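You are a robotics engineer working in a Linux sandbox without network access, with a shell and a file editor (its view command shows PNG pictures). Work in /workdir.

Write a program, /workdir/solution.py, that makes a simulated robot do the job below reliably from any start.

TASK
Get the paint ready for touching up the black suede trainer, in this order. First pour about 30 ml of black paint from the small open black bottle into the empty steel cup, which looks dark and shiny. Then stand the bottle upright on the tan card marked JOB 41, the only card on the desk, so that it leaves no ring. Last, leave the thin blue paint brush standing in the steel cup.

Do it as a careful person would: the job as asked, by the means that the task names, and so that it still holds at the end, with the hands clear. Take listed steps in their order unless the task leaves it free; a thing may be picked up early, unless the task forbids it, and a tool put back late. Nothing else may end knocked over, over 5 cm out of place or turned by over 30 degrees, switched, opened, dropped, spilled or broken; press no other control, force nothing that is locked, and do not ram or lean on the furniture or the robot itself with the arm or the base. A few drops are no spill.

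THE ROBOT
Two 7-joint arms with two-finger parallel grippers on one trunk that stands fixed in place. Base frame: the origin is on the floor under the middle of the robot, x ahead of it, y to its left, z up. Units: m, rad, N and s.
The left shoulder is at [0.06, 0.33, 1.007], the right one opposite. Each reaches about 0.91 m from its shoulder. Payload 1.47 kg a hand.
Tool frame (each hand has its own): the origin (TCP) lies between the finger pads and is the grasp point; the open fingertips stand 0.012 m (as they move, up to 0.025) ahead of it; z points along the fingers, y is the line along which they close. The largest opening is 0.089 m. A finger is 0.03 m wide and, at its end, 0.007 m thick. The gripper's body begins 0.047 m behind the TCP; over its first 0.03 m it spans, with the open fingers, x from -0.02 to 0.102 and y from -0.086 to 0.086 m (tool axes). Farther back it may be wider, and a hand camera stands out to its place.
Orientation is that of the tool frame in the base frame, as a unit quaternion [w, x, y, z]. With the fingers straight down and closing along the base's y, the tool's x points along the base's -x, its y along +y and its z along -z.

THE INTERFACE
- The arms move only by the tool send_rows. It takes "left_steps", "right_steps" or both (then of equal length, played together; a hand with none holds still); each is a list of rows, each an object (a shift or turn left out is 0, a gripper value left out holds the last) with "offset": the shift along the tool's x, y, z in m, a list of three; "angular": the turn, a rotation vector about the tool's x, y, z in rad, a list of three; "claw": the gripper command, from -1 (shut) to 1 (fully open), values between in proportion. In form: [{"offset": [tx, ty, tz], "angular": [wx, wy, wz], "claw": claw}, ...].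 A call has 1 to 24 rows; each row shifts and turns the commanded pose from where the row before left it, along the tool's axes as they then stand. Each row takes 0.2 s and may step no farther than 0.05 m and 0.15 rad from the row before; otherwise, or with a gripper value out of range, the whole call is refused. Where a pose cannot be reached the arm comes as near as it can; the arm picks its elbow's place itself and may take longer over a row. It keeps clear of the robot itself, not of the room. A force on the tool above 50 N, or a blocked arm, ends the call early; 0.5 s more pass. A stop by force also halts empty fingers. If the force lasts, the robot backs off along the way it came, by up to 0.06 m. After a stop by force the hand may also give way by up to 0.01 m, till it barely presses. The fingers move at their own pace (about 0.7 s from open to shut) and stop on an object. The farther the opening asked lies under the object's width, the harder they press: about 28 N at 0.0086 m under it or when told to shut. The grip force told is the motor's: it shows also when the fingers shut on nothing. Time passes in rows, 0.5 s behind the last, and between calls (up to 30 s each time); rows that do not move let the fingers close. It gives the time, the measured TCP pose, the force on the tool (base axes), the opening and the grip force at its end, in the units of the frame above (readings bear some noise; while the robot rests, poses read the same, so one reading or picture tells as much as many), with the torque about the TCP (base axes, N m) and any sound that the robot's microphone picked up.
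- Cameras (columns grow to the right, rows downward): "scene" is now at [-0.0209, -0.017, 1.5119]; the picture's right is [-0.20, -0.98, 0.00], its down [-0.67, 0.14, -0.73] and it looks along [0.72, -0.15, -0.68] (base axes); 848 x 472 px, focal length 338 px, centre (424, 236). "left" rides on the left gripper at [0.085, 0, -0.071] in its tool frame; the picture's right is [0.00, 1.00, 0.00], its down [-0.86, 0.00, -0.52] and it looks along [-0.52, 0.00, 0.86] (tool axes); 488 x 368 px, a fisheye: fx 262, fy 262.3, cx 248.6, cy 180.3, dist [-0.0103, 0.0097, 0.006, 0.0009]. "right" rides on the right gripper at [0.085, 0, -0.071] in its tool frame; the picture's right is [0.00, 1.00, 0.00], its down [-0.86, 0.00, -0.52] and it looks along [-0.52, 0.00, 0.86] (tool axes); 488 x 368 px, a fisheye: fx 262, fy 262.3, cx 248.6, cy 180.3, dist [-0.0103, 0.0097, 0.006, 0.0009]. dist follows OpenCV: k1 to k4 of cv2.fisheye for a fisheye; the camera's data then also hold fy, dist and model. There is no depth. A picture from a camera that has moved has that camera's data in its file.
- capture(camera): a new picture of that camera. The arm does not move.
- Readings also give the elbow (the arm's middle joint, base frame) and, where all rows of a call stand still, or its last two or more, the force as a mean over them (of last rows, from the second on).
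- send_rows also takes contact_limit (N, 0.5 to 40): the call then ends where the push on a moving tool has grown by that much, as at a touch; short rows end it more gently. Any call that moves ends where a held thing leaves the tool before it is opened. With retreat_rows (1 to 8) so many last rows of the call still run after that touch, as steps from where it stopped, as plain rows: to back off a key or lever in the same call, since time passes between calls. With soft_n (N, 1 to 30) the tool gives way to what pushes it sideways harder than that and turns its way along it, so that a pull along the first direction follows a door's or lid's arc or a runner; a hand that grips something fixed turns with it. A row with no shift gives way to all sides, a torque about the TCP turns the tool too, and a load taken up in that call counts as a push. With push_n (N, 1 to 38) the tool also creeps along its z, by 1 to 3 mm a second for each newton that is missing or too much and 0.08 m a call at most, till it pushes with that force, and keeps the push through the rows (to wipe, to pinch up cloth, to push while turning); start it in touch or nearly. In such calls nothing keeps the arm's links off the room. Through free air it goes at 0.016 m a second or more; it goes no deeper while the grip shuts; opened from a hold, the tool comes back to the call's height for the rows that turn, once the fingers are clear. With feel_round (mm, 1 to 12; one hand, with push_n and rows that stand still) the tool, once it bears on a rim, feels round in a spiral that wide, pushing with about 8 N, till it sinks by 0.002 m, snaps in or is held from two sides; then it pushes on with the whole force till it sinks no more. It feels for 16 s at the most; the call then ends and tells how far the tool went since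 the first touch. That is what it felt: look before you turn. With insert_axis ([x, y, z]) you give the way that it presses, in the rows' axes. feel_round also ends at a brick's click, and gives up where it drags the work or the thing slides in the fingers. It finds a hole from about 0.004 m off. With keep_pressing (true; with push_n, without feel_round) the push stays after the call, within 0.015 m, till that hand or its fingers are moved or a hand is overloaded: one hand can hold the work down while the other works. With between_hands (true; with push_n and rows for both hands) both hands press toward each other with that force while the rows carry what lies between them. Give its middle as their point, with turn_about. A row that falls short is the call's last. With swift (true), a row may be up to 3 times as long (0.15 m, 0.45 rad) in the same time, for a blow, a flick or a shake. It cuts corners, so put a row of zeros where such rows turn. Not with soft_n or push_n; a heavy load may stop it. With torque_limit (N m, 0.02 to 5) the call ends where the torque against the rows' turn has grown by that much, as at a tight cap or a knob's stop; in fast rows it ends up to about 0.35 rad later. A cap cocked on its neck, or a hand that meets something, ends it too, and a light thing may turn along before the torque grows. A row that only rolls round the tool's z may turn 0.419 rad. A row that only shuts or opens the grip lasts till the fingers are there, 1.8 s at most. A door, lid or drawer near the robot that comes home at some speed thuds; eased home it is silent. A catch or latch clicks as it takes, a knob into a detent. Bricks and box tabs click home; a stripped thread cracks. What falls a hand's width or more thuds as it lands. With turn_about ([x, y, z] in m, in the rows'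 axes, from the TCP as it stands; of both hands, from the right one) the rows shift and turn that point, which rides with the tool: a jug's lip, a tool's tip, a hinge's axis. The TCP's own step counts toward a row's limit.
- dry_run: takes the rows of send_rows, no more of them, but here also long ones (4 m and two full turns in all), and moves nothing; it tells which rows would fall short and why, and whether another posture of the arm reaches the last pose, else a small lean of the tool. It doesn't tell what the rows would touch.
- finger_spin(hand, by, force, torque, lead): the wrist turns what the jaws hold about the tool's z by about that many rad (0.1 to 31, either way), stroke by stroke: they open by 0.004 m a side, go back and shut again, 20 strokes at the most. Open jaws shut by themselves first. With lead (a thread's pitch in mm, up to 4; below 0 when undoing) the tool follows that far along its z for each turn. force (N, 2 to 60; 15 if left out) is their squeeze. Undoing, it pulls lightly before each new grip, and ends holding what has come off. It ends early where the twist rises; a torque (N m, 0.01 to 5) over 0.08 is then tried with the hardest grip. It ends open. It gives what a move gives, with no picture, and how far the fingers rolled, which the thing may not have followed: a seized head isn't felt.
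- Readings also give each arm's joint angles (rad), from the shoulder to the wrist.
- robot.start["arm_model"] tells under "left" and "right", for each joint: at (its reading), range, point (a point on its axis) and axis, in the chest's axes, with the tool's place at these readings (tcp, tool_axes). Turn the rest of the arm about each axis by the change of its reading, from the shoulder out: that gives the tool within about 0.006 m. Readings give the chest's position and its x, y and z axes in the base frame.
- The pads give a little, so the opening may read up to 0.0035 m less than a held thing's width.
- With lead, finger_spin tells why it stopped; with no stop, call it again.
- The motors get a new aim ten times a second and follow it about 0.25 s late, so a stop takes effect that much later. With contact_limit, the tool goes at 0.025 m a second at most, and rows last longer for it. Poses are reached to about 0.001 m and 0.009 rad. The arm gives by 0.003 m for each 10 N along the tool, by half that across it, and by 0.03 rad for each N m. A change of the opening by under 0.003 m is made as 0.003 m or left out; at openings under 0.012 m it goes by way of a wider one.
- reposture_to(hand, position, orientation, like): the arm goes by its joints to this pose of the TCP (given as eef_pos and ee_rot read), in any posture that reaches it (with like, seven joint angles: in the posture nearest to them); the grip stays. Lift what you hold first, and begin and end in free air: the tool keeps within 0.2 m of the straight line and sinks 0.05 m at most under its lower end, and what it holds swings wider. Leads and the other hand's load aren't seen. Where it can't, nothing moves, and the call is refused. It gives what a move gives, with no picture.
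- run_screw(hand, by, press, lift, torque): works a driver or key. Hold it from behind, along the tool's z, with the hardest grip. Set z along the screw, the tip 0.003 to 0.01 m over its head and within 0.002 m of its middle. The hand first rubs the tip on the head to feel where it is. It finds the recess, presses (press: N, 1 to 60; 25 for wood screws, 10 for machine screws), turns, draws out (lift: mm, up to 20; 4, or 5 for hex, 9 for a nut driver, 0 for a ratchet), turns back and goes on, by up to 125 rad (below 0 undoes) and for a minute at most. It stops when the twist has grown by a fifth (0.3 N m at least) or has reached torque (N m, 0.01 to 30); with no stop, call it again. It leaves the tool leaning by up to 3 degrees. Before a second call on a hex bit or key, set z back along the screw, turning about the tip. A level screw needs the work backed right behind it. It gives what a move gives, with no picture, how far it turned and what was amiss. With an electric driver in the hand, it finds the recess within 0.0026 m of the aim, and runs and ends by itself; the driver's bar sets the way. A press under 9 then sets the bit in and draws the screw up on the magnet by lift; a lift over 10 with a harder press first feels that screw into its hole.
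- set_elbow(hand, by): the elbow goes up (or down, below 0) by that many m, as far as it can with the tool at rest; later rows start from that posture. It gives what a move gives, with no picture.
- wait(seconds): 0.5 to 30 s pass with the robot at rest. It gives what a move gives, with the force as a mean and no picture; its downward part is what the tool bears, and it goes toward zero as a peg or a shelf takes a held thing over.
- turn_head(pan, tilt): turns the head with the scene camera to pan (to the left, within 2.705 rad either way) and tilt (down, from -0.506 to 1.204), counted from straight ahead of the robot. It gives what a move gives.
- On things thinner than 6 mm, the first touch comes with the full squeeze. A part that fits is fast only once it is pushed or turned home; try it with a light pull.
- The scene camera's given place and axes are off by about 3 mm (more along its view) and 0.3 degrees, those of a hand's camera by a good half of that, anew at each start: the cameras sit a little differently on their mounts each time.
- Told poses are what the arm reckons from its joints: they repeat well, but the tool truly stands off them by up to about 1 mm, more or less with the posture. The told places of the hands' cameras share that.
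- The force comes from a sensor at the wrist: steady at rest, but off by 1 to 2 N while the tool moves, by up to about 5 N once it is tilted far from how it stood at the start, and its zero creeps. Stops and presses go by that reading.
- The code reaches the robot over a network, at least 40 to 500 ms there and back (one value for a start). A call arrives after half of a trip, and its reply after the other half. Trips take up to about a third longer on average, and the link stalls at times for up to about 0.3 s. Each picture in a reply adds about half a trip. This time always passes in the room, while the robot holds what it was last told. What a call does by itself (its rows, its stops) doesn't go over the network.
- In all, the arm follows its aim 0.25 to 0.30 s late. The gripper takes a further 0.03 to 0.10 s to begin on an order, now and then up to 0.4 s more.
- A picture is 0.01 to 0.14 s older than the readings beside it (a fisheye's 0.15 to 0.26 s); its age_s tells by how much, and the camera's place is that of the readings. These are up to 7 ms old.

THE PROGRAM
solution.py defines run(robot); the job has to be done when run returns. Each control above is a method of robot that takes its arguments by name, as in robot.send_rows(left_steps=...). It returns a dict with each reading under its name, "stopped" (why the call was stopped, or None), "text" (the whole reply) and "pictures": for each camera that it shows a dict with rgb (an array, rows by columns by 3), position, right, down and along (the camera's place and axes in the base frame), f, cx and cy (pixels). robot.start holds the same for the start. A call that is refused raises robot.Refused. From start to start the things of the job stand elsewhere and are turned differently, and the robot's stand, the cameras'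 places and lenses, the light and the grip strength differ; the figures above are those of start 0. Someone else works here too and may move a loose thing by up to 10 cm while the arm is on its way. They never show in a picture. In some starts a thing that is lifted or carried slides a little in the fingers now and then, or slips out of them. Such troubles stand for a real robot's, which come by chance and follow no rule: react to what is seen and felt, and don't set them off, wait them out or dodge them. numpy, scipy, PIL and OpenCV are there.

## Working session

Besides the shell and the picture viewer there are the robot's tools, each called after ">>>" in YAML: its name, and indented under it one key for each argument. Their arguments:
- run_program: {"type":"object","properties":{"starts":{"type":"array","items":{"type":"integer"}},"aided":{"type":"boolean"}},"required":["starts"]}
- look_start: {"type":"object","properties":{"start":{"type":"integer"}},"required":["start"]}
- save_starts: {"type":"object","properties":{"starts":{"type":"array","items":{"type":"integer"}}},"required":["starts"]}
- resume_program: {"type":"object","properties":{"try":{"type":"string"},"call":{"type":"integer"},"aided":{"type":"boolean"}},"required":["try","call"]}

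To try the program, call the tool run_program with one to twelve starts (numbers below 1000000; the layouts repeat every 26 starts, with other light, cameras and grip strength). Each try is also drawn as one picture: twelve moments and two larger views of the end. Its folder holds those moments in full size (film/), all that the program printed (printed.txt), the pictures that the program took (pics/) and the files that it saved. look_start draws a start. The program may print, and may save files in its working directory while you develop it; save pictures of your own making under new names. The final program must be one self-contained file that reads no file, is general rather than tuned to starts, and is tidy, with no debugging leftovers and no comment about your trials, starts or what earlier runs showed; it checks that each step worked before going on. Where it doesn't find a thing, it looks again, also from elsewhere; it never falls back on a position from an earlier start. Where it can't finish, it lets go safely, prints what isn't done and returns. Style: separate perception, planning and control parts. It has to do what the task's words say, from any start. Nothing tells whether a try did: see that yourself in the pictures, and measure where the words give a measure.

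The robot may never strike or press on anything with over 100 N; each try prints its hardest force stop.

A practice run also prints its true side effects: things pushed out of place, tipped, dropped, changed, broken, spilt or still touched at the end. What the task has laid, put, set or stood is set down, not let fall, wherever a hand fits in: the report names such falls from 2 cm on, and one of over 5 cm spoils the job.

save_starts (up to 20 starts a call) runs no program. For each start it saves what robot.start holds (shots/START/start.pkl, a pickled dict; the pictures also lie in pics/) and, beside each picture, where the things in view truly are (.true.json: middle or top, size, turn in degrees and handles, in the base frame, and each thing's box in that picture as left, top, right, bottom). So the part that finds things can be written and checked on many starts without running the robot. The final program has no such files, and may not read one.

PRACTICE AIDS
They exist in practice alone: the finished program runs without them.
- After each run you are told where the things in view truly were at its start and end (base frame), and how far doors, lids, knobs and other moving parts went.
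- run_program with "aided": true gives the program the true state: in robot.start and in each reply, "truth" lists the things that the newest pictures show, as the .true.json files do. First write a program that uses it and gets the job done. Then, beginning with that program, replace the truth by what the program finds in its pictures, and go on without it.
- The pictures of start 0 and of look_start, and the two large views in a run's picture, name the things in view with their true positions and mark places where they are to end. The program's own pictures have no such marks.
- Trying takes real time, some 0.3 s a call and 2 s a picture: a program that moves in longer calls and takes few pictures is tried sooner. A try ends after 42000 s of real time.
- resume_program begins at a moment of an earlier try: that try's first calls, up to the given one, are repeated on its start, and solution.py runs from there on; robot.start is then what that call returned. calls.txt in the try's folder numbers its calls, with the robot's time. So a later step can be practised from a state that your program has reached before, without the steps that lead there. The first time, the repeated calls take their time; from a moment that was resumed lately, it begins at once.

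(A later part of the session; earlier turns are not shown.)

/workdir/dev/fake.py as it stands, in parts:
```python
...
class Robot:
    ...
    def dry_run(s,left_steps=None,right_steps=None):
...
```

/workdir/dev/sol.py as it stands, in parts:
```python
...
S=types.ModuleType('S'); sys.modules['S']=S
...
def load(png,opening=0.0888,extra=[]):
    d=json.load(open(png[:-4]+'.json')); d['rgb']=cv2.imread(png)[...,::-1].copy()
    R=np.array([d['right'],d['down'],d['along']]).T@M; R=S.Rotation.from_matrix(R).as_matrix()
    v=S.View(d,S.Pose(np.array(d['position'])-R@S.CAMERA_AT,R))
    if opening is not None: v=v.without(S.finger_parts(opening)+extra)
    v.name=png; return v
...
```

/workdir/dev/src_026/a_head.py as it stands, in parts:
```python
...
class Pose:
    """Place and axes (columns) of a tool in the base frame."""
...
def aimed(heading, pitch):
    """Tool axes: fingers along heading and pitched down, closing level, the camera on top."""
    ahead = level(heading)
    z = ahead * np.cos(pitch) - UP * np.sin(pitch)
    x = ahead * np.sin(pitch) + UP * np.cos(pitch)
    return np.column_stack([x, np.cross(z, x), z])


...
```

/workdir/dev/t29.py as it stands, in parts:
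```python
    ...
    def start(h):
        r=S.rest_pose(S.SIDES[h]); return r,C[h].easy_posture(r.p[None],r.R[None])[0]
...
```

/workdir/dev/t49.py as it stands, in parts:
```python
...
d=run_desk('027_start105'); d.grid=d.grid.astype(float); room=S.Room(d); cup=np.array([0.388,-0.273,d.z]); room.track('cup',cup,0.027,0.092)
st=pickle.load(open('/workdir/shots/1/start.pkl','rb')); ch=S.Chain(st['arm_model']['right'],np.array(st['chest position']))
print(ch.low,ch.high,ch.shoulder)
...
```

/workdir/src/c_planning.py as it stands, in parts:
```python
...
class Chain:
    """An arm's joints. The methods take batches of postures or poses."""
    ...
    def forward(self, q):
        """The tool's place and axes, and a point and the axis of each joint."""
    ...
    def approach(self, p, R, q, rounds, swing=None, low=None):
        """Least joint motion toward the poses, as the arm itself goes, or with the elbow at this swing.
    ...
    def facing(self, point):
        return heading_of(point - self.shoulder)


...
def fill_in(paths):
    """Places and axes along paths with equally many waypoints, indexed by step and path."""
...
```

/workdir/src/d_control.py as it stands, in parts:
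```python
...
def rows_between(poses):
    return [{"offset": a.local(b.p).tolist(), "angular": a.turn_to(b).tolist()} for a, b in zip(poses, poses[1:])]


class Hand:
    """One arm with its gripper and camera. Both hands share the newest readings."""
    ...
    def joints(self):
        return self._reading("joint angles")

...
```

```bash
cd /workdir; cat dev/trace.py; cut -c1-220 runs/027_start105/printed.txt | tail -50; tail -20 runs/027_start105/calls.txt | cut -c1-200
```

```text
# ---- development only ----
import pickle, traceback, json
LOG=open('log.txt','w')
def log(*a): print(*a,file=LOG,flush=True)
np.set_printoptions(precision=4,suppress=True,linewidth=200)
NV=[0]; TAG=['']
_call=Hand._call
def call(self,control,**k):
    r=_call(self,control,**k)
    if control!='capture':
        log(f"{r['time_s']:.1f} {self.name[0]} {control} p{self.pose.p} w{self.width:.4f} F{r.get(self.name+'_mean force') or r[self.name+'_wrist_force']} q{np.round(self.joints,2)}",r['stopped'] or '', *[v for k,v in r.items() if 'sound' in k or 'heard' in k])
        if r['stopped'] and 'as was asked' not in r['stopped']: log('   TEXT',r['text'][:700])
    return r
Hand._call=call
_look=Hand.look
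def look(self):
    v=_look(self); import inspect
    who=[f.function for f in inspect.stack()[1:5] if not f.function.startswith(('look_past','<')) and f.function!='look'][0]
    NV[0]+=1; t=self.readings.get('truth') or []
    log(f'  VIEW {NV[0]+2} {self.name} {who} {TAG[0]}',*[f"{x['name']}{x['centre']}t{x.get('tilt')}" for x in t if x['name'] in('black paint bottle','steel cup','paint brush') and who!='survey'])
    META.append(dict(n=NV[0]+2,hand=self.name,who=who,tag=TAG[0],width=self.width,truth=t,t=self.readings['time_s'],held=None if JOB[0].held is None else (JOB[0].held.p,JOB[0].held.R),cup=JOB[0].cup,z=JOB[0].desk and JOB[0].desk.z))
    return v
META=[]; JOB=[None]
Hand.look=look
_can=Hand.can_follow
def can(self,poses):
    ok=_can(self,poses)
    if not ok: log('  DRY no',self.robot.dry_run(**{f"{self.name}_steps": rows_between([self.pose] + poses)})['text'][:400])
    return ok
Hand.can_follow=can
def wrap(name,show):
    f=globals()[name]
    def g(*a,**k):
        r=f(*a,**k); log('  ',name,show(r,*a) if r is not None else None); return r
    globals()[name]=g
wrap('find_ring',lambda r,*a:r); wrap('find_card',lambda r,*a:r); wrap('find_brush',lambda r,*a:r); wrap('refit_brush',lambda r,*a:r)
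wrap('refit_bottle',lambda r,v,h,*a:((r.world(BOTTLE_HEIGHT*UP)*1000).round(1),'tilt',round(float(np.degrees(np.arccos(min(1,(v.tool.R@r.R)[2,2])))),1),v.tool.world(r.world(0.037*UP))))
wrap('paint_in_cup',lambda r,*a:r); wrap('card_has_moved',lambda r,*a:r)
wrap('pinched_brush',lambda r,*a:(r.butt,round(float(np.degrees(np.arcsin(r.way[2]))),1))); wrap('brush_stands_in',lambda r,*a:r)
wrap('ranked',lambda r,*a:(len(r),len(a[0]),round(float(r[0].score),2) if r else None))
_rl=Job.read_level
def rl(self,most):
    ml=_rl(self,most); log('GAUGE',round(ml,1),'most',round(most,1)); print('gauge',round(ml,1),'t',round(self.hands[0].readings['time_s'])); return ml
Job.read_level=rl
_tb=Job.tip_bottle
def tb(self,tilt,wary):
    log('DIP',round(np.degrees(tilt),1)); r=_tb(self,tilt,wary); print('dip',round(np.degrees(tilt),1),r is not None); return r
Job.tip_bottle=tb
_init=Job.__init__
def init(self,robot): _init(self,robot); JOB[0]=self
Job.__init__=init
_ti=Trouble.__init__
def ti(self,*a): _ti(self,*a); log('TROUBLE',*a,[f.name for f in traceback.extract_stack()[-6:-1]])
Trouble.__init__=ti
_run=run
def run(robot):
    try: _run(robot)
    finally:
        pickle.dump(META,open('meta.pkl','wb'))
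        if JOB[0].desk: pickle.dump({k:(v.astype(np.float32) if getattr(v,'dtype',0)==float and v.ndim else v) for k,v in JOB[0].desk.__dict__.items()},open('desk.pkl','wb'))
Trouble: the right hand has no clear way.
Trouble: the right hand has no clear way.
Trouble: the right hand has no clear way.
Trouble: the right hand has no clear way.
Not done: pour the paint into the cup; stand the bottle on the card; stand the brush in the cup.
255 478.1 s dry_run
256 478.4 s dry_run
257 481.5 s send_rows
258 481.8 s dry_run
259 483.5 s send_rows
260 487.8 s set_elbow
261 488.2 s dry_run
262 490.4 s send_rows
263 490.7 s capture
264 491.4 s dry_run
265 493.1 s send_rows
266 497.1 s send_rows
267 499.3 s send_rows
268 502.6 s send_rows
269 504.3 s wait
270 505.6 s send_rows
271 509.1 s send_rows
272 511.6 s set_elbow
273 511.9 s dry_run
274 515.5 s send_rows
```

```bash
cd /workdir; cat dev/fake.py | head -230; cat dev/both.sh; cat dev/ed.py
```

```text
"""Kinematic stand-in for the robot, with perception replaced by truth."""
import sys,glob,json,pickle,time,io,contextlib
sys.path.insert(0,'/workdir/dev')
from sol import *
from scipy.spatial.transform import Rotation
Pose,UP=S.Pose,S.UP
MAPS={1:('011_start23',0),23:('011_start23',0),17:('011_start23',-14),4:('020_start57',0),15:('020_start57',0),20:('020_start57',0),22:('019_start6',0),
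      0:('011_start0',0),2:('016_start2',0),11:('016_start11',0),3:('019_start3',0),6:('019_start6',0),8:('019_start8',0),13:('019_start13',0)}
for n in (57,59,61,62,64,66,68,70,71,73,76,77): MAPS[n%26]=(f'020_start{n}',0)
def truth(n):
    T={}
    for f in glob.glob(f'/workdir/shots/{n}/pics/*.true.json'):
        d=json.load(open(f)); d=d if isinstance(d,list) else d.get('things',d)
        for t in d: T[t['name']]=t
    return T
def swivel(ch,q):
    _,_,pts,_=ch.forward(q); s,e,w=pts[:,0],pts[:,3],pts[:,4]
    n=S.unit(w-s); up=S.unit(UP-n*n[:,2:]); left=np.cross(up,n)
    return np.arctan2(((e-s)*left).sum(1),((e-s)*up).sum(1))*np.sign(ch.shoulder[1])
def jac(ch,q,rw=0.3):
    at,ax,pts,axes=ch.forward(q[None]); return at[0],ax[0],np.concatenate([np.cross(axes[0],at[0]-pts[0]),rw*axes[0]],1).T,pts[0]
def dls(ch,q,T,n=3):
    for _ in range(n):
        at,ax,J,_=jac(ch,q); e=np.hstack([T.p-at,0.3*Rotation.from_matrix(T.R@ax.T).as_rotvec()])
        if np.linalg.norm(e)<1e-4: break
        d=J.T@np.linalg.solve(J@J.T+1.5e-4*np.eye(6),e); q=np.clip(q+d/max(1,abs(d).max()/0.25),ch.low,ch.high)
    return q
class Refused(Exception): pass
class FakeView:
    def __init__(s,tool): s.tool=tool
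    def without(s,parts): return s
class Robot:
    Refused=Refused
    def __init__(s,n,seed=0,move=0.0,slip=0.0):
        s.rng=np.random.default_rng(1000*seed+n); s.slip=slip; s.n=n
        s.start=pickle.load(open(f'/workdir/shots/{n}/start.pkl','rb')); s.start.pop('pictures')
        s.ch={h:S.Chain(s.start['arm_model'][h],np.array(s.start['chest position'])) for h in S.SIDES}
        s.q={h:np.array(s.start[h+'_joint angles']) for h in S.SIDES}; s.w={h:0.0888 for h in S.SIDES}
        T=truth(n); s.desk=run_desk(MAPS[n][0]); sh=MAPS[n][1]
        for k in ('height','top','around','seen'): setattr(s.desk,k,np.roll(getattr(s.desk,k),sh,1))
        s.desk.grid=s.desk.grid.astype(float); s.desk.top=s.desk._outline(); z=s.z=s.desk.z
        g=lambda k:S.at_height(T[k]['centre'],z)
        s.bottle,s.cup=g('black paint bottle'),g('steel cup'); s.card=S.Card(g('job board')+0.002*UP,np.radians(T['job board']['yaw']+90))
        way=S.level(np.radians(T['paint brush']['yaw'])); s.brush=S.Brush(g('paint brush')+0.0115*UP-0.0925*way,way)
        if move:
            room=S.Room(s.desk); edge=S.ndimage.distance_transform_edt(s.desk.top)*0.005
            for _ in range(100):
                which=s.rng.integers(2); d=move*S.level(s.rng.uniform(0,6.3))*s.rng.uniform(0.5,1)
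                p=(s.cup,s.card.centre)[which]+d; o=(s.card.centre,s.cup)[which]
                if room.distance(S.at_height(p,z)[None],())[0]>(0.05,0.07)[which] and edge[s.desk.cells(p)]>0.05 and S.gap(p,o)>0.11:
                    if which: s.card.centre=p
                    else: s.cup=p
                    break
        s.held=s.holder=s.pinch=None; s.t=0; s.left=s.rng.uniform(52,68); s.ml=0; s.Q={h:[] for h in S.SIDES}; s.calls=0; s.log=[]; s.wetdesk=0; s.elbows=0; s.maxtilt=0; s.short=0
    def pose(s,h): at,ax,_,_=jac(s.ch[h],s.q[h]); return Pose(at,ax)
    def reply(s,stopped=None):
        r={'stopped':stopped,'time_s':s.t}; s.calls+=1
        for h in S.SIDES:
            P=s.pose(h); r.update({h+'_eef_pos':P.p,h+'_ee_rot':np.roll(Rotation.from_matrix(P.R).as_quat(),1),h+'_joint angles':s.q[h],h+'_gripper_width':s.w[h],h+'_elbow':jac(s.ch[h],s.q[h])[3][3]})
        return r
    def paint(s):
        if s.held:
            T=s.pose(s.holder); tilt=np.arccos(np.clip((T.R@s.held.R)[2,2],-1,1))
            if tilt>0.5:
                out=max(0,s.left-S.bottle_keeps(tilt))*0.5; s.left-=out; s.ml+=out
                if S.gap(T.world(s.held.world(0.074*UP)),s.cup)>0.05: s.maxtilt=max(s.maxtilt,tilt)
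    def send_rows(s,left_steps=None,right_steps=None,contact_limit=None):
        h,rows=('left',left_steps) if left_steps else ('right',right_steps); T=s.pose(h); s.t+=0.7
        assert 1<=len(rows)<=24
        for r in rows:
            assert np.linalg.norm(r.get('offset',0))<=0.05 and np.linalg.norm(r.get('angular',0))<=0.15
            s.t+=0.2
            if 'claw' in r: s.claw(h,(r['claw']+1)/2*0.0888); continue
            T2=Pose(T.world(r['offset']),T.R@S.turn(r['angular']))
            for k in (0.5,1): s.q[h]=dls(s.ch[h],s.q[h],T.toward(T2,k))
            T=T2; s.Q[h].append(s.q[h]); s.paint(); P=s.pose(h)
            if h==s.holder and s.held and s.rng.random()<s.slip*0.2/50 and P.p[2]>s.z+0.07:
                a=s.rng.uniform(0.03,0.2); R=S.turn([0,a,0]); s.held=Pose(R@s.held.p+P.R.T@[0,0,-0.002],R@s.held.R)
            if contact_limit and r['offset']@P.R[2]<0:
                low=P.world(S.PINCH_AT+[0,0,0.0035])[2]-0.008
                if h==s.holder: low=P.world(s.held.p)[2]-0.024*np.hypot(*(P.R@s.held.R)[:2,2]) if s.held else P.world(s.pinch.at(0.185))[2]-0.003
                if low<s.z: return s.reply('touch')
        if np.linalg.norm(s.pose(h).p-T.p)>0.004: s.short+=1
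        return s.reply()
    def claw(s,h,w):
        P=s.pose(h)
        if w<0.001 and s.holder is None and np.linalg.norm(P.p-s.bottle-0.04*UP)<0.025: s.holder=h; s.held=Pose(P.local(s.bottle),P.R.T); w=0.047
        elif w<0.001 and s.holder is None and np.linalg.norm(P.world(S.PINCH_AT)-s.brush.at(0.065))<0.015: s.holder=h; s.pinch=s.brush.seen_from(P); w=0.006
        elif h==s.holder and w>s.w[h]:
            if s.held:
                s.bottle=S.at_height(P.world(s.held.p),s.z); s.wetdesk+=s.ml>0 and s.card.margin(s.bottle)<0.024
            else: s.brush=S.Brush(P.world(s.pinch.butt),P.R@s.pinch.way)
            s.holder=s.held=s.pinch=None
        s.w[h]=w
    def dry_run(s,left_steps=None,right_steps=None):
        h,rows=('left',left_steps) if left_steps else ('right',right_steps); T=s.pose(h); q=s.q[h]
        assert len(rows)<=24
        for r in rows:
            T2=Pose(T.world(r['offset']),T.R@S.turn(r['angular'])); n=int(max(np.linalg.norm(r['offset'])/0.04,np.linalg.norm(r['angular'])/0.12))+1
            for k in np.arange(1,n+1)/n: q=dls(s.ch[h],q,T.toward(T2,k),5)
            T=T2
            if np.linalg.norm(jac(s.ch[h],q)[0]-T.p)>0.003: return {'text':'short'}
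        return {'every row is in reach':1}
    def reposture_to(s,hand,position,orientation,like):
        T=Pose(np.array(position),Rotation.from_quat(np.roll(orientation,-1)).as_matrix()); s.q[hand]=dls(s.ch[hand],np.array(like),T,30); s.t+=4; return s.reply()
    def set_elbow(s,hand,by):
        ch=s.ch[hand]; q=s.q[hand]; T=s.pose(hand); z0=jac(ch,q)[3][3,2]; s.t+=2; s.elbows+=1
        for _ in range(150):
            _,_,J,pts=jac(ch,q); n=np.linalg.svd(J)[2][-1]; rest=z0+by-pts[3,2]
            if rest*np.sign(by)<0.001: break
            if (jac(ch,q+1e-3*n)[3][3,2]-pts[3,2])*by<0: n=-n
            q2=dls(ch,np.clip(q+0.03*n,ch.low,ch.high),T)
            if (jac(ch,q2)[3][3,2]-pts[3,2])*np.sign(by)<1e-5 or np.linalg.norm(jac(ch,q2)[0]-T.p)>0.001: break
            q=q2; s.Q[hand].append(q)
        s.q[hand]=q; return s.reply()
    def wait(s,seconds):
        s.t+=seconds
        for _ in range(2): s.paint()
        return s.reply()
RB=[None]; RANKS=[]
S.Hand.look=lambda h:FakeView(h.pose)
S.DeskMap_=S.DeskMap
class _D(S.DeskMap):
    def __init__(s,views): s.__dict__=RB[0].desk.__dict__
S.DeskMap=_D
S.search_ring=lambda views,ring,desk,*a:[((RB[0].cup if ring is S.CUP_RIM else RB[0].bottle),0.9)]
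S.find_ring=lambda view,ring,*a:(RB[0].cup if ring is S.CUP_RIM else RB[0].bottle).copy()
S.refit_bottle=lambda view,held,*a:RB[0].held or held
S.paint_in_cup=lambda *a:RB[0].ml
S.find_card=lambda *a:RB[0].card
S.card_has_moved=lambda *a:False
S.find_brush=S.refit_brush=lambda *a:RB[0].brush
S.pinched_brush=lambda *a:RB[0].pinch
S.brush_stands_in=lambda *a:True
_plan=S.Job.plan
def plan(self,hand,options,*a,**k):
    who=[f.function for f in __import__('inspect').stack()[1:3]]; who=who[1] if who[0] in('plan_to_stand','sight') else who[0]
    try: o=_plan(self,hand,options,*a,**k)
    except S.NoWay: RANKS.append((who,-9)); raise
    RANKS.append((who,o.score))
    if VERB: print('  plan',hand.name,who,round(o.score,2),np.round(hand.joints,2),'sw',swivel(hand.chain,hand.joints[None]).round(2),o.poses[-1].p.round(3),'head',round(np.degrees(S.heading_of(o.poses[-1].R[:,2]))),'pitch',round(np.degrees(-np.arcsin(o.poses[-1].R[2,2]))),file=sys.stderr)
    return o
S.Job.plan=plan; VERB=False
def go(n,**k):
    r=RB[0]=Robot(n,**k); RANKS.clear(); t=time.time(); out=io.StringIO()
    with contextlib.redirect_stdout(out): S.run(r)
    lines=out.getvalue().strip().split('\n'); txt=f"{n:2d} {lines[-1][:9]:9s} ml{r.ml:3.0f} t{r.t:4.0f} cpu{time.time()-t:3.0f} el{r.elbows:2d}"
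    for h in S.SIDES:
        Q=np.array(r.Q[h]); ch=r.ch[h]; sw=swivel(ch,Q)
        txt+=f" {h[0]}: q2 {Q[:,1].min():5.2f} q6 {Q[:,5].min():5.2f} lim {np.minimum(Q-ch.low,ch.high-Q).min():.2f} sw {sw.min():5.2f}..{sw.max():.2f}"
    worst=min(RANKS,key=lambda x:x[1]); txt+=f" worst {worst[0][:10]} {worst[1]:.1f}"
    if r.wetdesk: txt+=' WETDESK'
    if r.short: txt+=f' short{r.short}'
    if r.maxtilt>0.7: txt+=' TILT'
    tr=[l[9:40] for l in lines if l.startswith('Trouble')]
    print(txt,*([len(tr),tr[0]] if tr else []),flush=True); return r
if __name__=='__main__':
    import argparse; a=argparse.ArgumentParser(); a.add_argument('n',nargs='*',type=int); a.add_argument('-s',type=int,default=0); a.add_argument('-m',type=float,default=0); a.add_argument('-l',type=float,default=0); a.add_argument('-v',action='store_true'); a.add_argument('-e',default=''); a=a.parse_args()
    VERB=a.v; exec(a.e,S.__dict__)
    for n in a.n or range(26): go(n,seed=a.s,move=a.m,slip=a.l)
#!/bin/bash
# usage: both.sh "layouts a" "layouts b" args...
export OMP_NUM_THREADS=1 OPENBLAS_NUM_THREADS=1; cd /workdir/dev; a=$1; b=$2; shift 2
[ "$a" = all ] && a="0 1 2 3 4 5 6 7 8 9 10 11 12" && b="13 14 15 16 17 18 19 20 21 22 23 24 25"
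timeout 560 python3 fake.py $a "$@" > /tmp/a.txt 2>&1 & timeout 560 python3 fake.py $b "$@" > /tmp/b.txt 2>&1; wait; cat /tmp/a.txt /tmp/b.txt | cut -c1-200 | tail -40
A,B,C,D=['/workdir/src/'+f for f in('a_head.py','b_perception.py','c_planning.py','d_control.py')]
def sub(f,a,b,cnt=1):
    s=open(f).read(); assert a in s,(f,a); open(f,'w').write(s.replace(a,b,cnt))
def between(f,a,b,new):
    s=open(f).read(); i=s.index(a); j=s.index(b,i) if b else len(s); open(f,'w').write(s[:i]+new+s[j:])
```

```bash
cd /workdir; grep -n "DRY no" runs/027_start105/log.txt | head -8 | cut -c1-520; grep -n -B12 -m1 "DRY no" runs/027_start105/log.txt | cut -c1-220; grep -h "DRY no" runs/*/log.txt | sed 's/[0-9.]\+/N/g' | cut -c1-200 | sort | uniq -c | sort -rn | head; python3 -c "
import pickle,numpy as np
st=pickle.load(open('shots/1/start.pkl','rb')); m=st['arm_model']['right']
for k in m: print(k,np.round(m[k],3).tolist())"
```

```text
115:  DRY no right hand would fall short: row 1 (row 1: the arm would meet the robot's body; short by 0.096 m and 0.367 rad; another posture of the arm reaches the last pose)
116:  DRY no right hand would fall short: row 1 (row 1: the arm would meet the robot's body; short by 0.061 m and 0.279 rad; another posture of the arm reaches the last pose)
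118:  DRY no right hand would fall short: row 1 (row 1: the arm would meet the robot's body; short by 0.096 m and 0.367 rad; another posture of the arm reaches the last pose)
119:  DRY no right hand would fall short: row 1 (row 1: the arm would meet the robot's body; short by 0.061 m and 0.279 rad; another posture of the arm reaches the last pose)
124:  DRY no right hand would fall short: row 1 (row 1: the arm would meet the robot's body; short by 0.074 m and 0.279 rad; another posture of the arm reaches the last pose)
125:  DRY no right hand would fall short: row 1 (row 1: the arm would meet the robot's body; short by 0.044 m and 0.192 rad; another posture of the arm reaches the last pose)
127:  DRY no right hand would fall short: row 1 (row 1: the arm would meet the robot's body; short by 0.074 m and 0.279 rad; another posture of the arm reaches the last pose)
128:  DRY no right hand would fall short: row 1 (row 1: the arm would meet the robot's body; short by 0.044 m and 0.192 rad; another posture of the arm reaches the last pose)
103-  VIEW 25 right pick_bottle  black paint bottle[0.367, -0.083, 0.737]t0 steel cup[0.388, -0.273, 0.746]t0 paint brush[0.689, 0.183, 0.712]t22
104-   find_ring [ 0.3698 -0.0798  0.7002]
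105-169.4 r send_rows p[ 0.3706 -0.0795  0.8201] w0.0699 F[0.2, -0.8, 0.1] q[-1.19  1.27  1.37  2.49 -0.68  0.71 -1.25] 
106-173.8 r send_rows p[ 0.3693 -0.0803  0.7368] w0.0699 F[0.4, -0.9, 0.6] q[-1.07  1.32  1.13  2.43 -0.79  0.59 -1.32] 
107-  VIEW 26 right grip_bottle  black paint bottle[0.367, -0.083, 0.737]t0 steel cup[0.388, -0.273, 0.746]t0 paint brush[0.689, 0.183, 0.712]t22
108-   refit_bottle (array([ 26.3,   0.5, -23.8]), 'tilt', 0.0, array([ 0.3699, -0.08  ,  0.7352]))
109-176.0 r send_rows p[ 0.3695 -0.0805  0.7367] w0.0462 F[0.29, -0.87, 0.31] q[-1.07  1.32  1.13  2.43 -0.79  0.59 -1.32] 
110-  VIEW 27 right grip_bottle  black paint bottle[0.37, -0.082, 0.737]t0 steel cup[0.388, -0.273, 0.746]t0 paint brush[0.689, 0.183, 0.712]t22
111-   refit_bottle (array([ 26.3,   3.2, -23.8]), 'tilt', 0.0, array([ 0.3725, -0.0791,  0.7351]))
112-181.4 r send_rows p[ 0.3689 -0.0793  0.9008] w0.0462 F[0.4, -1.0, -0.9] q[-1.27  1.25  1.62  2.48 -0.56  0.85 -1.18] 
113-   ranked (2, 20, 2.56)
114-183.6 r set_elbow p[ 0.3693 -0.0794  0.9005] w0.0462 F[0.2, -0.6, -0.8] q[-1.26  1.35  1.62  2.47 -0.67  0.91 -1.09] 
115:  DRY no right hand would fall short: row 1 (row 1: the arm would meet the robot's body; short by 0.096 m and 0.367 rad; another posture of the arm reaches the last pose)
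    640   DRY no left hand would fall short: row N, N (row N: joint N at its end (N is at the shoulder); short by N m and N rad; another posture of the arm reaches the last pose)
     77   DRY no right hand would fall short: row N, N (row N: the arm is stretched; short by N m and N rad; another posture of the arm reaches the last pose)
     14   DRY no right hand would fall short: row N (row N: the arm would meet the robot's body; short by N m and N rad; another posture of the arm reaches the last pose)
      3   DRY no right hand would fall short: row N, N (row N: joint N at its end (N is at the shoulder); short by N m and N rad; another posture of the arm reaches the last pose)
      1   DRY no right hand would fall short: row N, N (row N: the arm would meet the robot's body; short by N m and N rad; another posture of the arm reaches the last pose)
at [1.562, -0.722, -0.839, 2.011, -0.515, 1.65, -2.32]
range [[-3.054, 3.054], [-2.025, 2.059], [-3.054, 3.054], [-0.052, 3.159], [-3.054, 3.054], [-1.658, 3.107], [-3.054, 3.054]]
point [[0.06, -0.33, 0.0], [0.06, -0.33, 0.0], [0.058, -0.524, 0.22], [0.098, -0.498, 0.243], [0.355, -0.278, 0.338], [0.355, -0.278, 0.338], [0.406, -0.222, 0.24]]
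axis [[0.0, 0.0, 1.0], [-1.0, 0.008, 0.0], [-0.006, -0.66, 0.751], [-0.663, 0.564, 0.492], [0.679, 0.73, 0.079], [-0.732, 0.682, 0.0], [0.0, 0.0, -1.0]]Traceback (most recent call last):
  File "<string>", line 4, in <module>
    for k in m: print(k,np.round(m[k],3).tolist())
                        ~~~~~~~~^^^^^^^^
    return _wrapfunc(a, 'round', decimals=decimals, out=out)
    return _wrapit(obj, method, *args, **kwds)
    result = getattr(arr, method)(*args, **kwds)
numpy._core._exceptions._UFuncOutputCastingError: Cannot cast ufunc 'multiply' output from dtype('float64') to dtype('bool') with casting rule 'same_kind'
```

```bash
cd /workdir; python3 - <<'E'
import json,glob
for n in range(26):
    T={}
    for f in glob.glob(f'shots/{n}/pics/*.true.json'):
        d=json.load(open(f)); d=d if isinstance(d,list) else d.get('things',d)
        for t in d: T[t['name']]=t
    g=lambda k:[round(x,2) for x in T[k]['centre'][:2]] if k in T else None
    print(n,'bottle',g('black paint bottle'),'cup',g('steel cup'),'card',g('job board'),'brush',g('paint brush'))
E
ls runs/027_start105 runs/027_start105/film; ls -d runs/*start1 runs/*start23 runs/*start27 runs/*start127
```

```text
0 bottle [0.54, 0.38] cup [0.73, -0.34] card [0.83, -0.11] brush [0.56, 0.12]
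1 bottle [0.8, 0.37] cup [0.39, -0.27] card [0.69, -0.1] brush [0.69, 0.18]
2 bottle [0.8, 0.44] cup [0.51, -0.23] card [0.77, -0.24] brush [0.69, 0.25]
3 bottle [0.53, 0.32] cup [0.69, -0.34] card [0.78, -0.17] brush [0.56, 0.07]
4 bottle [0.6, 0.34] cup [0.56, -0.47] card [0.89, -0.26] brush [0.56, 0.07]
5 bottle [0.52, 0.32] cup [0.58, -0.33] card [0.77, -0.18] brush [0.56, 0.07]
6 bottle [0.5, 0.38] cup [0.55, -0.33] card [0.87, -0.05] brush [0.56, 0.17]
7 bottle [0.53, 0.38] cup [0.51, -0.34] card [0.85, -0.09] brush [0.56, 0.12]
8 bottle [0.5, 0.28] cup [0.67, -0.44] card [0.77, -0.24] brush [0.56, 0.07]
9 bottle [0.55, 0.4] cup [0.73, -0.3] card [0.77, -0.16] brush [0.56, 0.12]
10 bottle [0.5, 0.33] cup [0.72, -0.4] card [0.8, -0.1] brush [0.56, 0.12]
11 bottle [0.54, 0.37] cup [0.61, -0.29] card [0.83, -0.12] brush [0.56, 0.12]
12 bottle [0.56, 0.4] cup [0.62, -0.43] card [0.82, -0.19] brush [0.56, 0.12]
13 bottle [0.87, 0.44] cup [0.46, -0.21] card [0.85, -0.25] brush [0.76, 0.25]
14 bottle [0.59, 0.4] cup [0.54, -0.33] card [0.89, -0.2] brush [0.56, 0.12]
15 bottle [0.62, 0.34] cup [0.67, -0.36] card [0.88, -0.14] brush [0.56, 0.07]
16 bottle [0.5, 0.33] cup [0.68, -0.41] card [0.88, -0.18] brush [0.56, 0.12]
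17 bottle [0.86, 0.32] cup [0.57, -0.25] card [0.78, -0.4] brush [0.69, 0.11]
18 bottle [0.5, 0.28] cup [0.64, -0.38] card [0.81, -0.15] brush [0.56, 0.07]
19 bottle [0.52, 0.37] cup [0.56, -0.35] card [0.77, -0.14] brush [0.56, 0.12]
20 bottle [0.51, 0.32] cup [0.53, -0.36] card [0.88, -0.11] brush [0.56, 0.07]
21 bottle [0.5, 0.28] cup [0.64, -0.39] card [0.83, -0.19] brush [0.56, 0.07]
22 bottle [0.53, 0.42] cup [0.71, -0.28] card [0.8, -0.05] brush [0.56, 0.17]
23 bottle [0.88, 0.38] cup [0.27, -0.15] card [0.71, -0.2] brush [0.69, 0.18]
24 bottle [0.55, 0.34] cup [0.5, -0.48] card [0.84, -0.18] brush [0.56, 0.07]
25 bottle [0.56, 0.34] cup [0.69, -0.42] card [0.89, -0.16] brush [0.56, 0.07]
runs/027_start105:
calls.txt
desk.pkl
film
film.png
log.txt
meta.pkl
pics
printed.txt
solution.py

runs/027_start105/film:
00_0s.png
01_22s.png
02_44s.png
03_60s.png
04_106s.png
05_140s.png
06_181s.png
07_225s.png
08_277s.png
09_344s.png
10_427s.png
11_516s.png
runs/002_start1
runs/007_start1
runs/007_start23
runs/008_start23
runs/011_start23
runs/021_start1
runs/021_start23
runs/027_start127ls: cannot access 'runs/*start27': No such file or directory
```

View /workdir/runs/027_start105/film/07_225s.png

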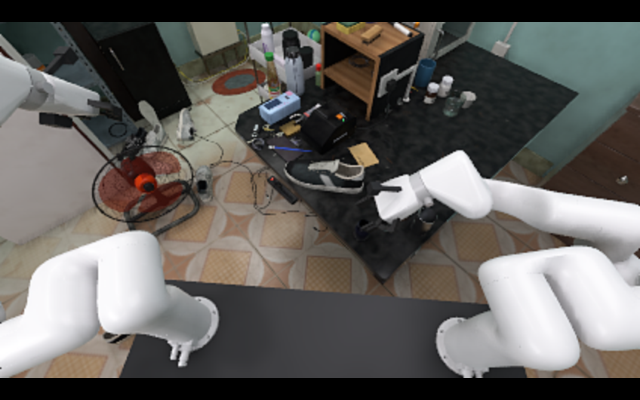

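```bash
cd /workdir; grep -n "ranked\|DRY\|TROUBLE\|GAUGE\|DIP" runs/027_start127/log.txt | cut -c1-170 | head -70; grep " r " runs/027_start127/log.txt | awk 'NR>25 && NR<75' | cut -c1-150 | sed 's/F\[[^]]*\]//' | awk 'NR%2==0'
```

```text
44:   ranked (26, 44, 1.27)
58:   ranked (127, 63, 4.47)
59:   ranked (30, 33, 1.84)
60:   ranked (168, 63, 4.53)
61:   ranked (87, 33, 4.69)
62:   ranked (62, 63, 4.13)
63:   ranked (73, 33, 4.56)
64:   ranked (177, 63, 4.52)
65:   ranked (87, 33, 4.38)
66:   ranked (158, 63, 4.48)
67:   ranked (70, 33, 4.06)
68:   ranked (157, 63, 4.53)
69:   ranked (90, 33, 4.78)
70:   ranked (172, 63, 4.53)
71:   ranked (87, 33, 4.55)
72:   ranked (171, 63, 4.52)
73:   ranked (88, 33, 4.38)
74:   ranked (166, 63, 4.53)
80:   ranked (181, 63, 4.97)
88:   ranked (25, 9, 4.86)
91:   ranked (160, 169, 2.92)
92:   ranked (860, 315, 4.95)
93:   ranked (173, 169, 3.0)
94:   ranked (859, 315, 5.0)
95:   ranked (195, 169, 3.01)
96:   ranked (900, 315, 5.0)
98:   ranked (59, 33, 8.07)
112:   ranked (2, 20, 2.58)
116:   ranked (3, 13, -1.99)
124:GAUGE 0.0 most 70.0
125:DIP 76.6
126:   ranked (75, 169, -1.88)
141:   ranked (8, 13, -1.36)
151:GAUGE 23.6 most 34.0
152:DIP 80.5
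153:   ranked (74, 169, -1.78)
167:   ranked (8, 13, -1.64)
169:  DRY no right hand would fall short: row 1, 2 (row 1: the arm would meet the robot's body; short by 0.023 m and 0.209 rad; another posture of the arm reaches the las
179:GAUGE 28.5 most 35.1
180:   ranked (60, 20, -0.31)
187:   ranked (782, 315, 0.99)
202:   ranked (21, 9, 0.95)
205:   ranked (155, 105, 1.69)
206:   ranked (0, 105, None)
207:   ranked (81, 40, 4.63)
212:   ranked (206, 105, 1.76)
245:   ranked (113, 40, 4.61)
250:   ranked (87, 34, 4.35)
255:   ranked (155, 105, 1.99)
268:   ranked (113, 40, 4.61)
272:   ranked (87, 34, 4.35)
276:   ranked (171, 105, 1.99)
308:   ranked (114, 40, 4.61)
312:   ranked (86, 34, 4.35)
316:   ranked (155, 105, 1.98)
331:   ranked (98, 40, 4.66)
337:   ranked (31, 13, 4.26)
352:   ranked (9, 9, 3.67)
187.6 r send_rows p[ 0.2812 -0.1919  0.8453] w0.0476  q[-0.43 -0.96  1.    2.88  0.97  1.15 -1.96] 
193.6 r send_rows p[ 0.2813 -0.1945  0.8175] w0.0476  q[-0.48 -1.03  1.36  2.78  0.85  1.09 -1.69] 
201.9 r wait p[ 0.2813 -0.1929  0.8206] w0.0476  q[-0.51 -1.12  1.48  2.69  0.74  1.16 -1.55] 
206.5 r wait p[ 0.2818 -0.194   0.8207] w0.0476  q[-0.47 -1.04  1.33  2.79  0.87  1.09 -1.72] 
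212.3 r send_rows p[ 0.2795 -0.1833  0.8502] w0.0476  q[-0.48 -0.76  0.76  2.92  1.09  1.2  -2.26] 
216.0 r send_rows p[ 0.286  -0.2209  0.8565] w0.0476  q[-1.16 -0.62  0.96  2.84  1.13  1.56 -2.73] 
221.4 r wait p[ 0.286  -0.2213  0.7905] w0.0476  q[-0.69 -0.08  0.56  2.86  1.04  1.02 -2.76] 
226.5 r set_elbow p[ 0.2863 -0.2213  0.8561] w0.0476  q[-1.46 -0.98  1.2   2.8   1.26  1.93 -2.86] 
233.3 r send_rows p[ 0.2712 -0.191   0.8456] w0.0476  q[-0.23 -0.9   0.86  2.94  0.87  1.03 -1.59] 
240.2 r send_rows p[ 0.271  -0.1916  0.8225] w0.0476  q[-0.59 -0.87  1.49  2.61  0.5   1.18 -1.16] 
247.3 r send_rows p[ 0.2706 -0.1939  0.8164] w0.0476  q[-0.45 -0.82  1.31  2.76  0.64  1.04 -1.28] 
252.5 r send_rows p[ 0.2703 -0.191   0.8462] w0.0476  q[-0.21 -0.89  0.84  2.94  0.86  1.03 -1.59] 
256.4 r set_elbow p[ 0.2714 -0.1828  0.8509] w0.0472  q[-0.16 -0.85  0.55  3.06  1.1   1.02 -1.92] 
260.2 r send_rows p[ 0.2868 -0.2218  0.8564] w0.0472  q[-0.38 -0.37  0.2   2.87  0.9   1.22 -2.55] 
265.0 r wait p[ 0.2859 -0.2214  0.7919] w0.0472  q[-0.35 -0.08  0.22  2.86  1.02  1.   -2.74] 
270.4 r set_elbow p[ 0.286  -0.2209  0.8564] w0.0472  q[-0.95 -0.48  0.76  2.85  1.04  1.42 -2.67] 
278.4 r set_elbow p[ 0.5926 -0.2256  0.8952] w0.0468  q[-1.43 -0.94  1.63  2.37  2.06  0.65 -1.37] 
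284.8 r send_rows p[ 0.7124 -0.2014  0.7774] w0.0468  q[-1.92 -1.27  1.97  1.85  2.23  0.65 -1.3 ] 
288.6 r send_rows p[ 0.7134 -0.2009  0.7482] w0.0468  q[-1.94 -1.32  2.02  1.82  2.3   0.64 -1.33] 
293.0 r wait p[ 0.7132 -0.2011  0.7367] w0.0468  q[-1.95 -1.34  2.03  1.8   2.33  0.64 -1.34] 
297.1 r send_rows p[ 0.7129 -0.2014  0.8257] w0.0696  q[-1.88 -1.18  1.91  1.89  2.09  0.66 -1.23] 
304.9 r reposture_to p[ 0.4496 -0.5602  1.0602] w0.0696  q[-2.56  0.93  2.15  2.37 -0.71  0.84 -0.05] 
```

```bash
cd /workdir; grep -n " 181\.\| 183\." runs/027_start105/calls.txt; cat dev/build.sh; cat dev/sol.py | head -40
cat > dev/probe_body.py <<'E'
import pickle
def run(robot):
    readings=dict(robot.start)
    st=pickle.loads(bytes.fromhex("@@"))
    readings.update(st)
    h=Hand(robot,'right',readings); ch=h.chain
    rng=np.random.default_rng(0); out=[]
    while len(out)<420:
        heading=ch.facing(np.array([0.3,-0.25,0]))+rng.uniform(-1.4,1.4)
        T=Pose(np.array([rng.uniform(0.18,0.42),rng.uniform(-0.45,-0.05),rng.uniform(0.76,1.0)]),aimed(heading,rng.uniform(0.5,1.0)+ (rng.uniform(0,0.9) if rng.random()<0.3 else 0)))
        P,R=fill_in([[h.pose,T]]); q=h.joints[None]; path=[]; ok=True
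        for p,r in zip(P,R):
            q,miss,pts=ch.approach(p,r,q,4); path.append((p[0],r[0],q[0])); ok&=miss[0]<0.002
        if not ok: continue
        t=robot.dry_run(right_steps=rows_between([h.pose,T]))['text']
        out.append((path,t))
    pickle.dump((out,st),open('probe.pkl','wb'))
E
python3 - <<'E'
import pickle,glob
st=pickle.load(open('/workdir/shots/1/start.pkl','rb'))
print([k for k in st])
h=pickle.dumps({'arm_model':st['arm_model']}).hex()
src=''.join(open(f'/workdir/src/{f}').read()+'\n\n' for f in('a_head.py','b_perception.py','c_planning.py','d_control.py'))
open('/workdir/solution.py','w').write(src+open('/workdir/dev/probe_body.py').read().replace('@@',h))
E
```

```text
81:81 181.4 s send_rows
82:82 183.6 s set_elbow
83:83 183.9 s dry_run
#!/bin/bash
cd /workdir; python3 - "$@" <<'P'
import glob,sys
parts=[open(f).read().strip('\n') for f in sorted(glob.glob('src/*.py'))]+[open(f'dev/{a}.py').read() for a in sys.argv[1:]]
open('solution.py','w').write('\n\n\n'.join(parts)+'\n')
P
python3 -m py_compile solution.py && rm -rf __pycache__; wc -l solution.py
import glob,json,cv2,numpy as np,sys,types
S=types.ModuleType('S'); sys.modules['S']=S
for f in sorted(glob.glob('/workdir/src/*.py')): exec(compile(open(f).read(),f,'exec'),S.__dict__)
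M=np.array([[0,1,0],[-0.8562,0,-0.5165],[-0.5165,0,0.8562]])
def load(png,opening=0.0888,extra=[]):
    d=json.load(open(png[:-4]+'.json')); d['rgb']=cv2.imread(png)[...,::-1].copy()
    R=np.array([d['right'],d['down'],d['along']]).T@M; R=S.Rotation.from_matrix(R).as_matrix()
    v=S.View(d,S.Pose(np.array(d['position'])-R@S.CAMERA_AT,R))
    if opening is not None: v=v.without(S.finger_parts(opening)+extra)
    v.name=png; return v
def files(run): return sorted(glob.glob(run+'/pics/*.png'),key=lambda f:(int(f.split('/')[-1].split('_')[0]),f))[3:]
def views(run,**k): return [load(f,**k) for f in files(run)]
np.set_printoptions(precision=4,suppress=True,linewidth=200)
import pickle
def run_views(run,who=None,tag=None,fingers=True):
    "views of a traced run with their notes"
    run=sorted(glob.glob(f'/workdir/runs/{run}*'))[0]; fs=files(run); out=[]
    for m,f in zip(pickle.load(open(run+'/meta.pkl','rb')),fs):
        if (who and m['who'] not in who) or (tag and tag not in m['tag']): continue
        v=load(f,m['width'] if fingers else None); v.m=m; v.truth={t['name']:t for t in m['truth']}; v.held=m['held'] and S.Pose(*m['held']); out.append(v)
    return out
def run_desk(run):
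    D=S.DeskMap.__new__(S.DeskMap); D.__dict__=pickle.load(open(sorted(glob.glob(f'/workdir/runs/{run}*'))[0]+'/desk.pkl','rb')); return D
['stopped', 'text', 'time_s', 'left_eef_pos', 'left_ee_rot', 'left_wrist_force', 'left_ft_torque', 'left_gripper_width', 'left_grasp_force', 'left_joint angles', 'left_elbow', 'right_eef_pos', 'right_ee_rot', 'right_wrist_force', 'right_ft_torque', 'right_gripper_width', 'right_grasp_force', 'right_joint angles', 'right_elbow', 'chest position', 'chest axes', 'head pan, tilt', 'pictures', 'arm_model']
```

>>> resume_program:
  try: "027_start105"
  call: 82

```text
start 105: the program ran to its end; ended at 331 s after 420 calls; force stops 0; side effects: black paint is still touched; picture: runs/028_start105/film.png
truly, at the start (base frame, m): black paint bottle middle [0.8, 0.37, 0.737], turned -45.0 degrees; steel cup middle [0.388, -0.273, 0.746], turned 48.0 degrees; job board middle [0.689, -0.104, 0.701], turned 117.0 degrees; paint brush middle [0.689, 0.183, 0.712], turned 86.0 degrees; suede trainer middle [0.562, 0.04, 0.756], turned 80.0 degrees
truly, at the end (base frame, m): black paint bottle middle [0.37, -0.08, 0.901], turned -51.0 degrees; steel cup middle [0.388, -0.273, 0.746], turned 48.0 degrees; job board middle [0.689, -0.104, 0.701], turned 117.0 degrees; paint brush middle [0.689, 0.183, 0.712], turned 86.0 degrees; suede trainer middle [0.562, 0.04, 0.756], turned 80.0 degrees; ticket button middle [0.779, -0.004, 0.801], slid to -0.0 (shut 0.0, open 0.002)
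truly, parts that move: padlock key turns from 0 (shut) to 90 (open) degrees: -0 at the start, -0 to -0 on the way, -0 at the end; brass key turns from -100 (shut) to 100 (open) degrees: -0 at the start, -0 to -0 on the way, -0 at the end; ticket button slides from 0 (shut) to 2 (open) mm: -0 at the start, -0 to -0 on the way, -0 at the end; padlock shackle turns from 0 (shut) to -180 (open) degrees: -183.6 at the start, -183.6 to -183.6 on the way, -183.6 at the end
```

```bash
cd /workdir/dev; cat > t60.py <<'E'
from sol import *
import re
out,st=pickle.load(open('/workdir/runs/028_start105/probe.pkl','rb'))
ch=S.Chain(st['arm_model']['right'],np.array([0,0.0002,1.0069]))
import collections
print(collections.Counter(re.sub(r'[0-9.]+','N',t)[:75] for _,t in out))
def feats(p,r,q):
    at,ax,pts,_=ch.forward(q[None]); T=S.Pose(at[0],ax[0]); w=pts[0,4]-ch.shoulder; f=pts[0,6]-ch.shoulder
    return np.r_[np.hypot(w[0],w[1]),w[2],np.hypot(f[0],f[1]),f[2],q[3],w[0],f[0],q[1],q[5]]
rows=[]
for path,t in out:
    m=re.search(r"body; short by ([0-9.]+) m",t)
    if m:
        s=float(m[1]); k=np.argmin([abs(np.linalg.norm(p-path[-1][0])-s) for p,_,_ in path]); rows.append(np.r_[1,feats(*path[k])])
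    elif 'every row' in t: rows.append(np.r_[0,feats(*path[-1])])
rows=np.array(rows); np.save('/tmp/rows.npy',rows)
np.set_printoptions(precision=2)
print('hit: wrist r,z flange r,z q4 wx fx q2 q6'); H=rows[rows[:,0]==1]; print(H[np.argsort(H[:,2])][::max(1,len(H)//30),1:])
F=rows[rows[:,0]==0]; print('free'); print(F[np.argsort(F[:,1])][:25,1:])
E
timeout 200 python3 t60.py
```

```text
Counter({'every row is in reach': 380, "right hand would fall short: row N (row N: the arm would meet the robot's b": 32, 'right hand would fall short: row N (row N: joint N, N at its end (N is at t': 6, 'right hand would fall short: row N (row N: joint N, N, N at its end (N is a': 2})
hit: wrist r,z flange r,z q4 wx fx q2 q6
[[ 0.18 -0.06  0.25 -0.09  2.97  0.17  0.25  0.95  0.25]
 [ 0.17 -0.06  0.25 -0.07  3.    0.15  0.25  1.15  0.24]
 [ 0.15 -0.05  0.27 -0.07  3.06  0.13  0.24  0.21 -0.77]
 [ 0.16 -0.05  0.28 -0.05  3.05  0.13  0.24  0.24 -0.87]
 [ 0.18 -0.04  0.22 -0.09  2.99  0.14  0.22  1.34  0.87]
 [ 0.18 -0.04  0.24 -0.08  2.99  0.14  0.24  1.27  0.66]
 [ 0.18 -0.04  0.23 -0.08  2.98  0.15  0.23  1.34  0.85]
 [ 0.18 -0.03  0.22 -0.08  2.98  0.16  0.22  1.36  1.  ]
 [ 0.19 -0.02  0.23 -0.06  2.97  0.14  0.23  1.41  0.95]
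 [ 0.19 -0.02  0.24 -0.08  2.98  0.16  0.24  0.98  0.61]
 [ 0.19 -0.02  0.25 -0.04  2.97  0.16  0.25  1.45  0.73]
 [ 0.18 -0.01  0.25 -0.05  2.99  0.14  0.24  1.2   0.59]
 [ 0.19 -0.01  0.24 -0.07  2.98  0.19  0.23  0.97  0.63]
 [ 0.2  -0.    0.25 -0.05  2.94  0.19  0.25  1.34  0.83]
 [ 0.19  0.01  0.26 -0.04  2.96  0.19  0.23  1.14  0.64]
 [ 0.17  0.01  0.25 -0.03  3.02  0.17  0.24  1.13  0.55]
 [ 0.19  0.01  0.26 -0.02  2.96  0.19  0.25  1.23  0.59]
 [ 0.18  0.01  0.25 -0.04  3.    0.17  0.25  1.08  0.62]
 [ 0.18  0.01  0.22 -0.05  2.99  0.12  0.21  1.38  1.07]
 [ 0.19  0.01  0.25 -0.    2.98  0.12  0.23  1.53  0.8 ]
 [ 0.18  0.02  0.26 -0.02  2.99  0.18  0.24  1.21  0.61]
 [ 0.16  0.02  0.21 -0.07  3.05  0.14  0.21  0.89  0.92]
 [ 0.17  0.03  0.25  0.01  3.04  0.13  0.24  1.34  0.59]
 [ 0.19  0.04  0.24  0.02  2.97  0.16  0.24  1.57  0.94]
 [ 0.18  0.04  0.22 -0.05  2.98  0.11  0.19  1.34  1.32]
 [ 0.17  0.04  0.22  0.03  3.01  0.13  0.22  1.65  0.98]
 [ 0.16  0.05  0.24  0.04  3.04  0.15  0.23  1.53  0.69]
 [ 0.17  0.05  0.25  0.05  3.    0.11  0.23  1.42  0.55]
 [ 0.16  0.07  0.21  0.04  3.03  0.13  0.21  1.64  1.03]
 [ 0.13  0.1   0.16  0.08  3.05  0.08  0.16  1.87  1.29]
 [ 0.24  0.12  0.21  0.06  2.69  0.07  0.14  1.75  1.85]
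 [ 0.07  0.13  0.12  0.05  3.1   0.04  0.12  1.8   1.71]]
free
[[ 0.07  0.15  0.16  0.08  3.05  0.07  0.16  1.49  1.3 ]
 [ 0.08  0.13  0.14  0.04  3.11  0.07  0.14  1.58  1.55]
 [ 0.08  0.18  0.15  0.08  2.94  0.08  0.14  1.33  1.55]
 [ 0.09  0.14  0.2   0.11  3.05  0.06  0.1   1.34  0.82]
 [ 0.09  0.2   0.18  0.13  2.86  0.09  0.18  1.34  1.35]
 [ 0.09  0.19  0.14  0.1   2.88  0.03  0.11  1.56  1.74]
 [ 0.09  0.11  0.17  0.07  3.11  0.08  0.16  1.72  1.18]
 [ 0.1   0.13  0.21  0.09  3.05  0.1   0.2   1.25  0.81]
 [ 0.1   0.16  0.12  0.12  2.95 -0.02  0.09  1.97  1.64]
 [ 0.12  0.12  0.21  0.08  3.06  0.11  0.21  1.32  0.81]
 [ 0.12  0.09  0.18  0.05  3.09  0.09  0.18  1.69  1.19]
 [ 0.12  0.13  0.23  0.1   3.01  0.12  0.22  1.11  0.58]
 [ 0.12  0.14  0.17  0.09  2.99  0.12  0.15  1.69  1.31]
 [ 0.13  0.13  0.21  0.1   3.    0.13  0.19  1.46  0.92]
 [ 0.13 -0.1   0.25 -0.13  3.07  0.12  0.24  0.59 -0.91]
 [ 0.13  0.15  0.2   0.08  2.95  0.1   0.19  1.41  1.28]
 [ 0.13  0.14  0.18  0.04  2.96  0.12  0.18  1.39  1.64]
 [ 0.13  0.12  0.23  0.08  3.01  0.12  0.23  1.2   0.73]
 [ 0.13  0.2   0.21  0.1   2.81  0.13  0.21  1.04  1.34]
 [ 0.13  0.18  0.21  0.12  2.87  0.08  0.18  1.37  1.18]
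 [ 0.13  0.13  0.21  0.08  2.99  0.13  0.16  1.45  1.  ]
 [ 0.14 -0.1   0.25 -0.12  3.04  0.1   0.22  0.7  -1.23]
 [ 0.14  0.14  0.13  0.09  2.95  0.04  0.12  1.96  1.68]
 [ 0.14 -0.09  0.25 -0.12  3.05  0.14  0.25  0.45 -0.64]
 [ 0.14  0.11  0.25  0.08  3.    0.14  0.23  0.94  0.39]]
```

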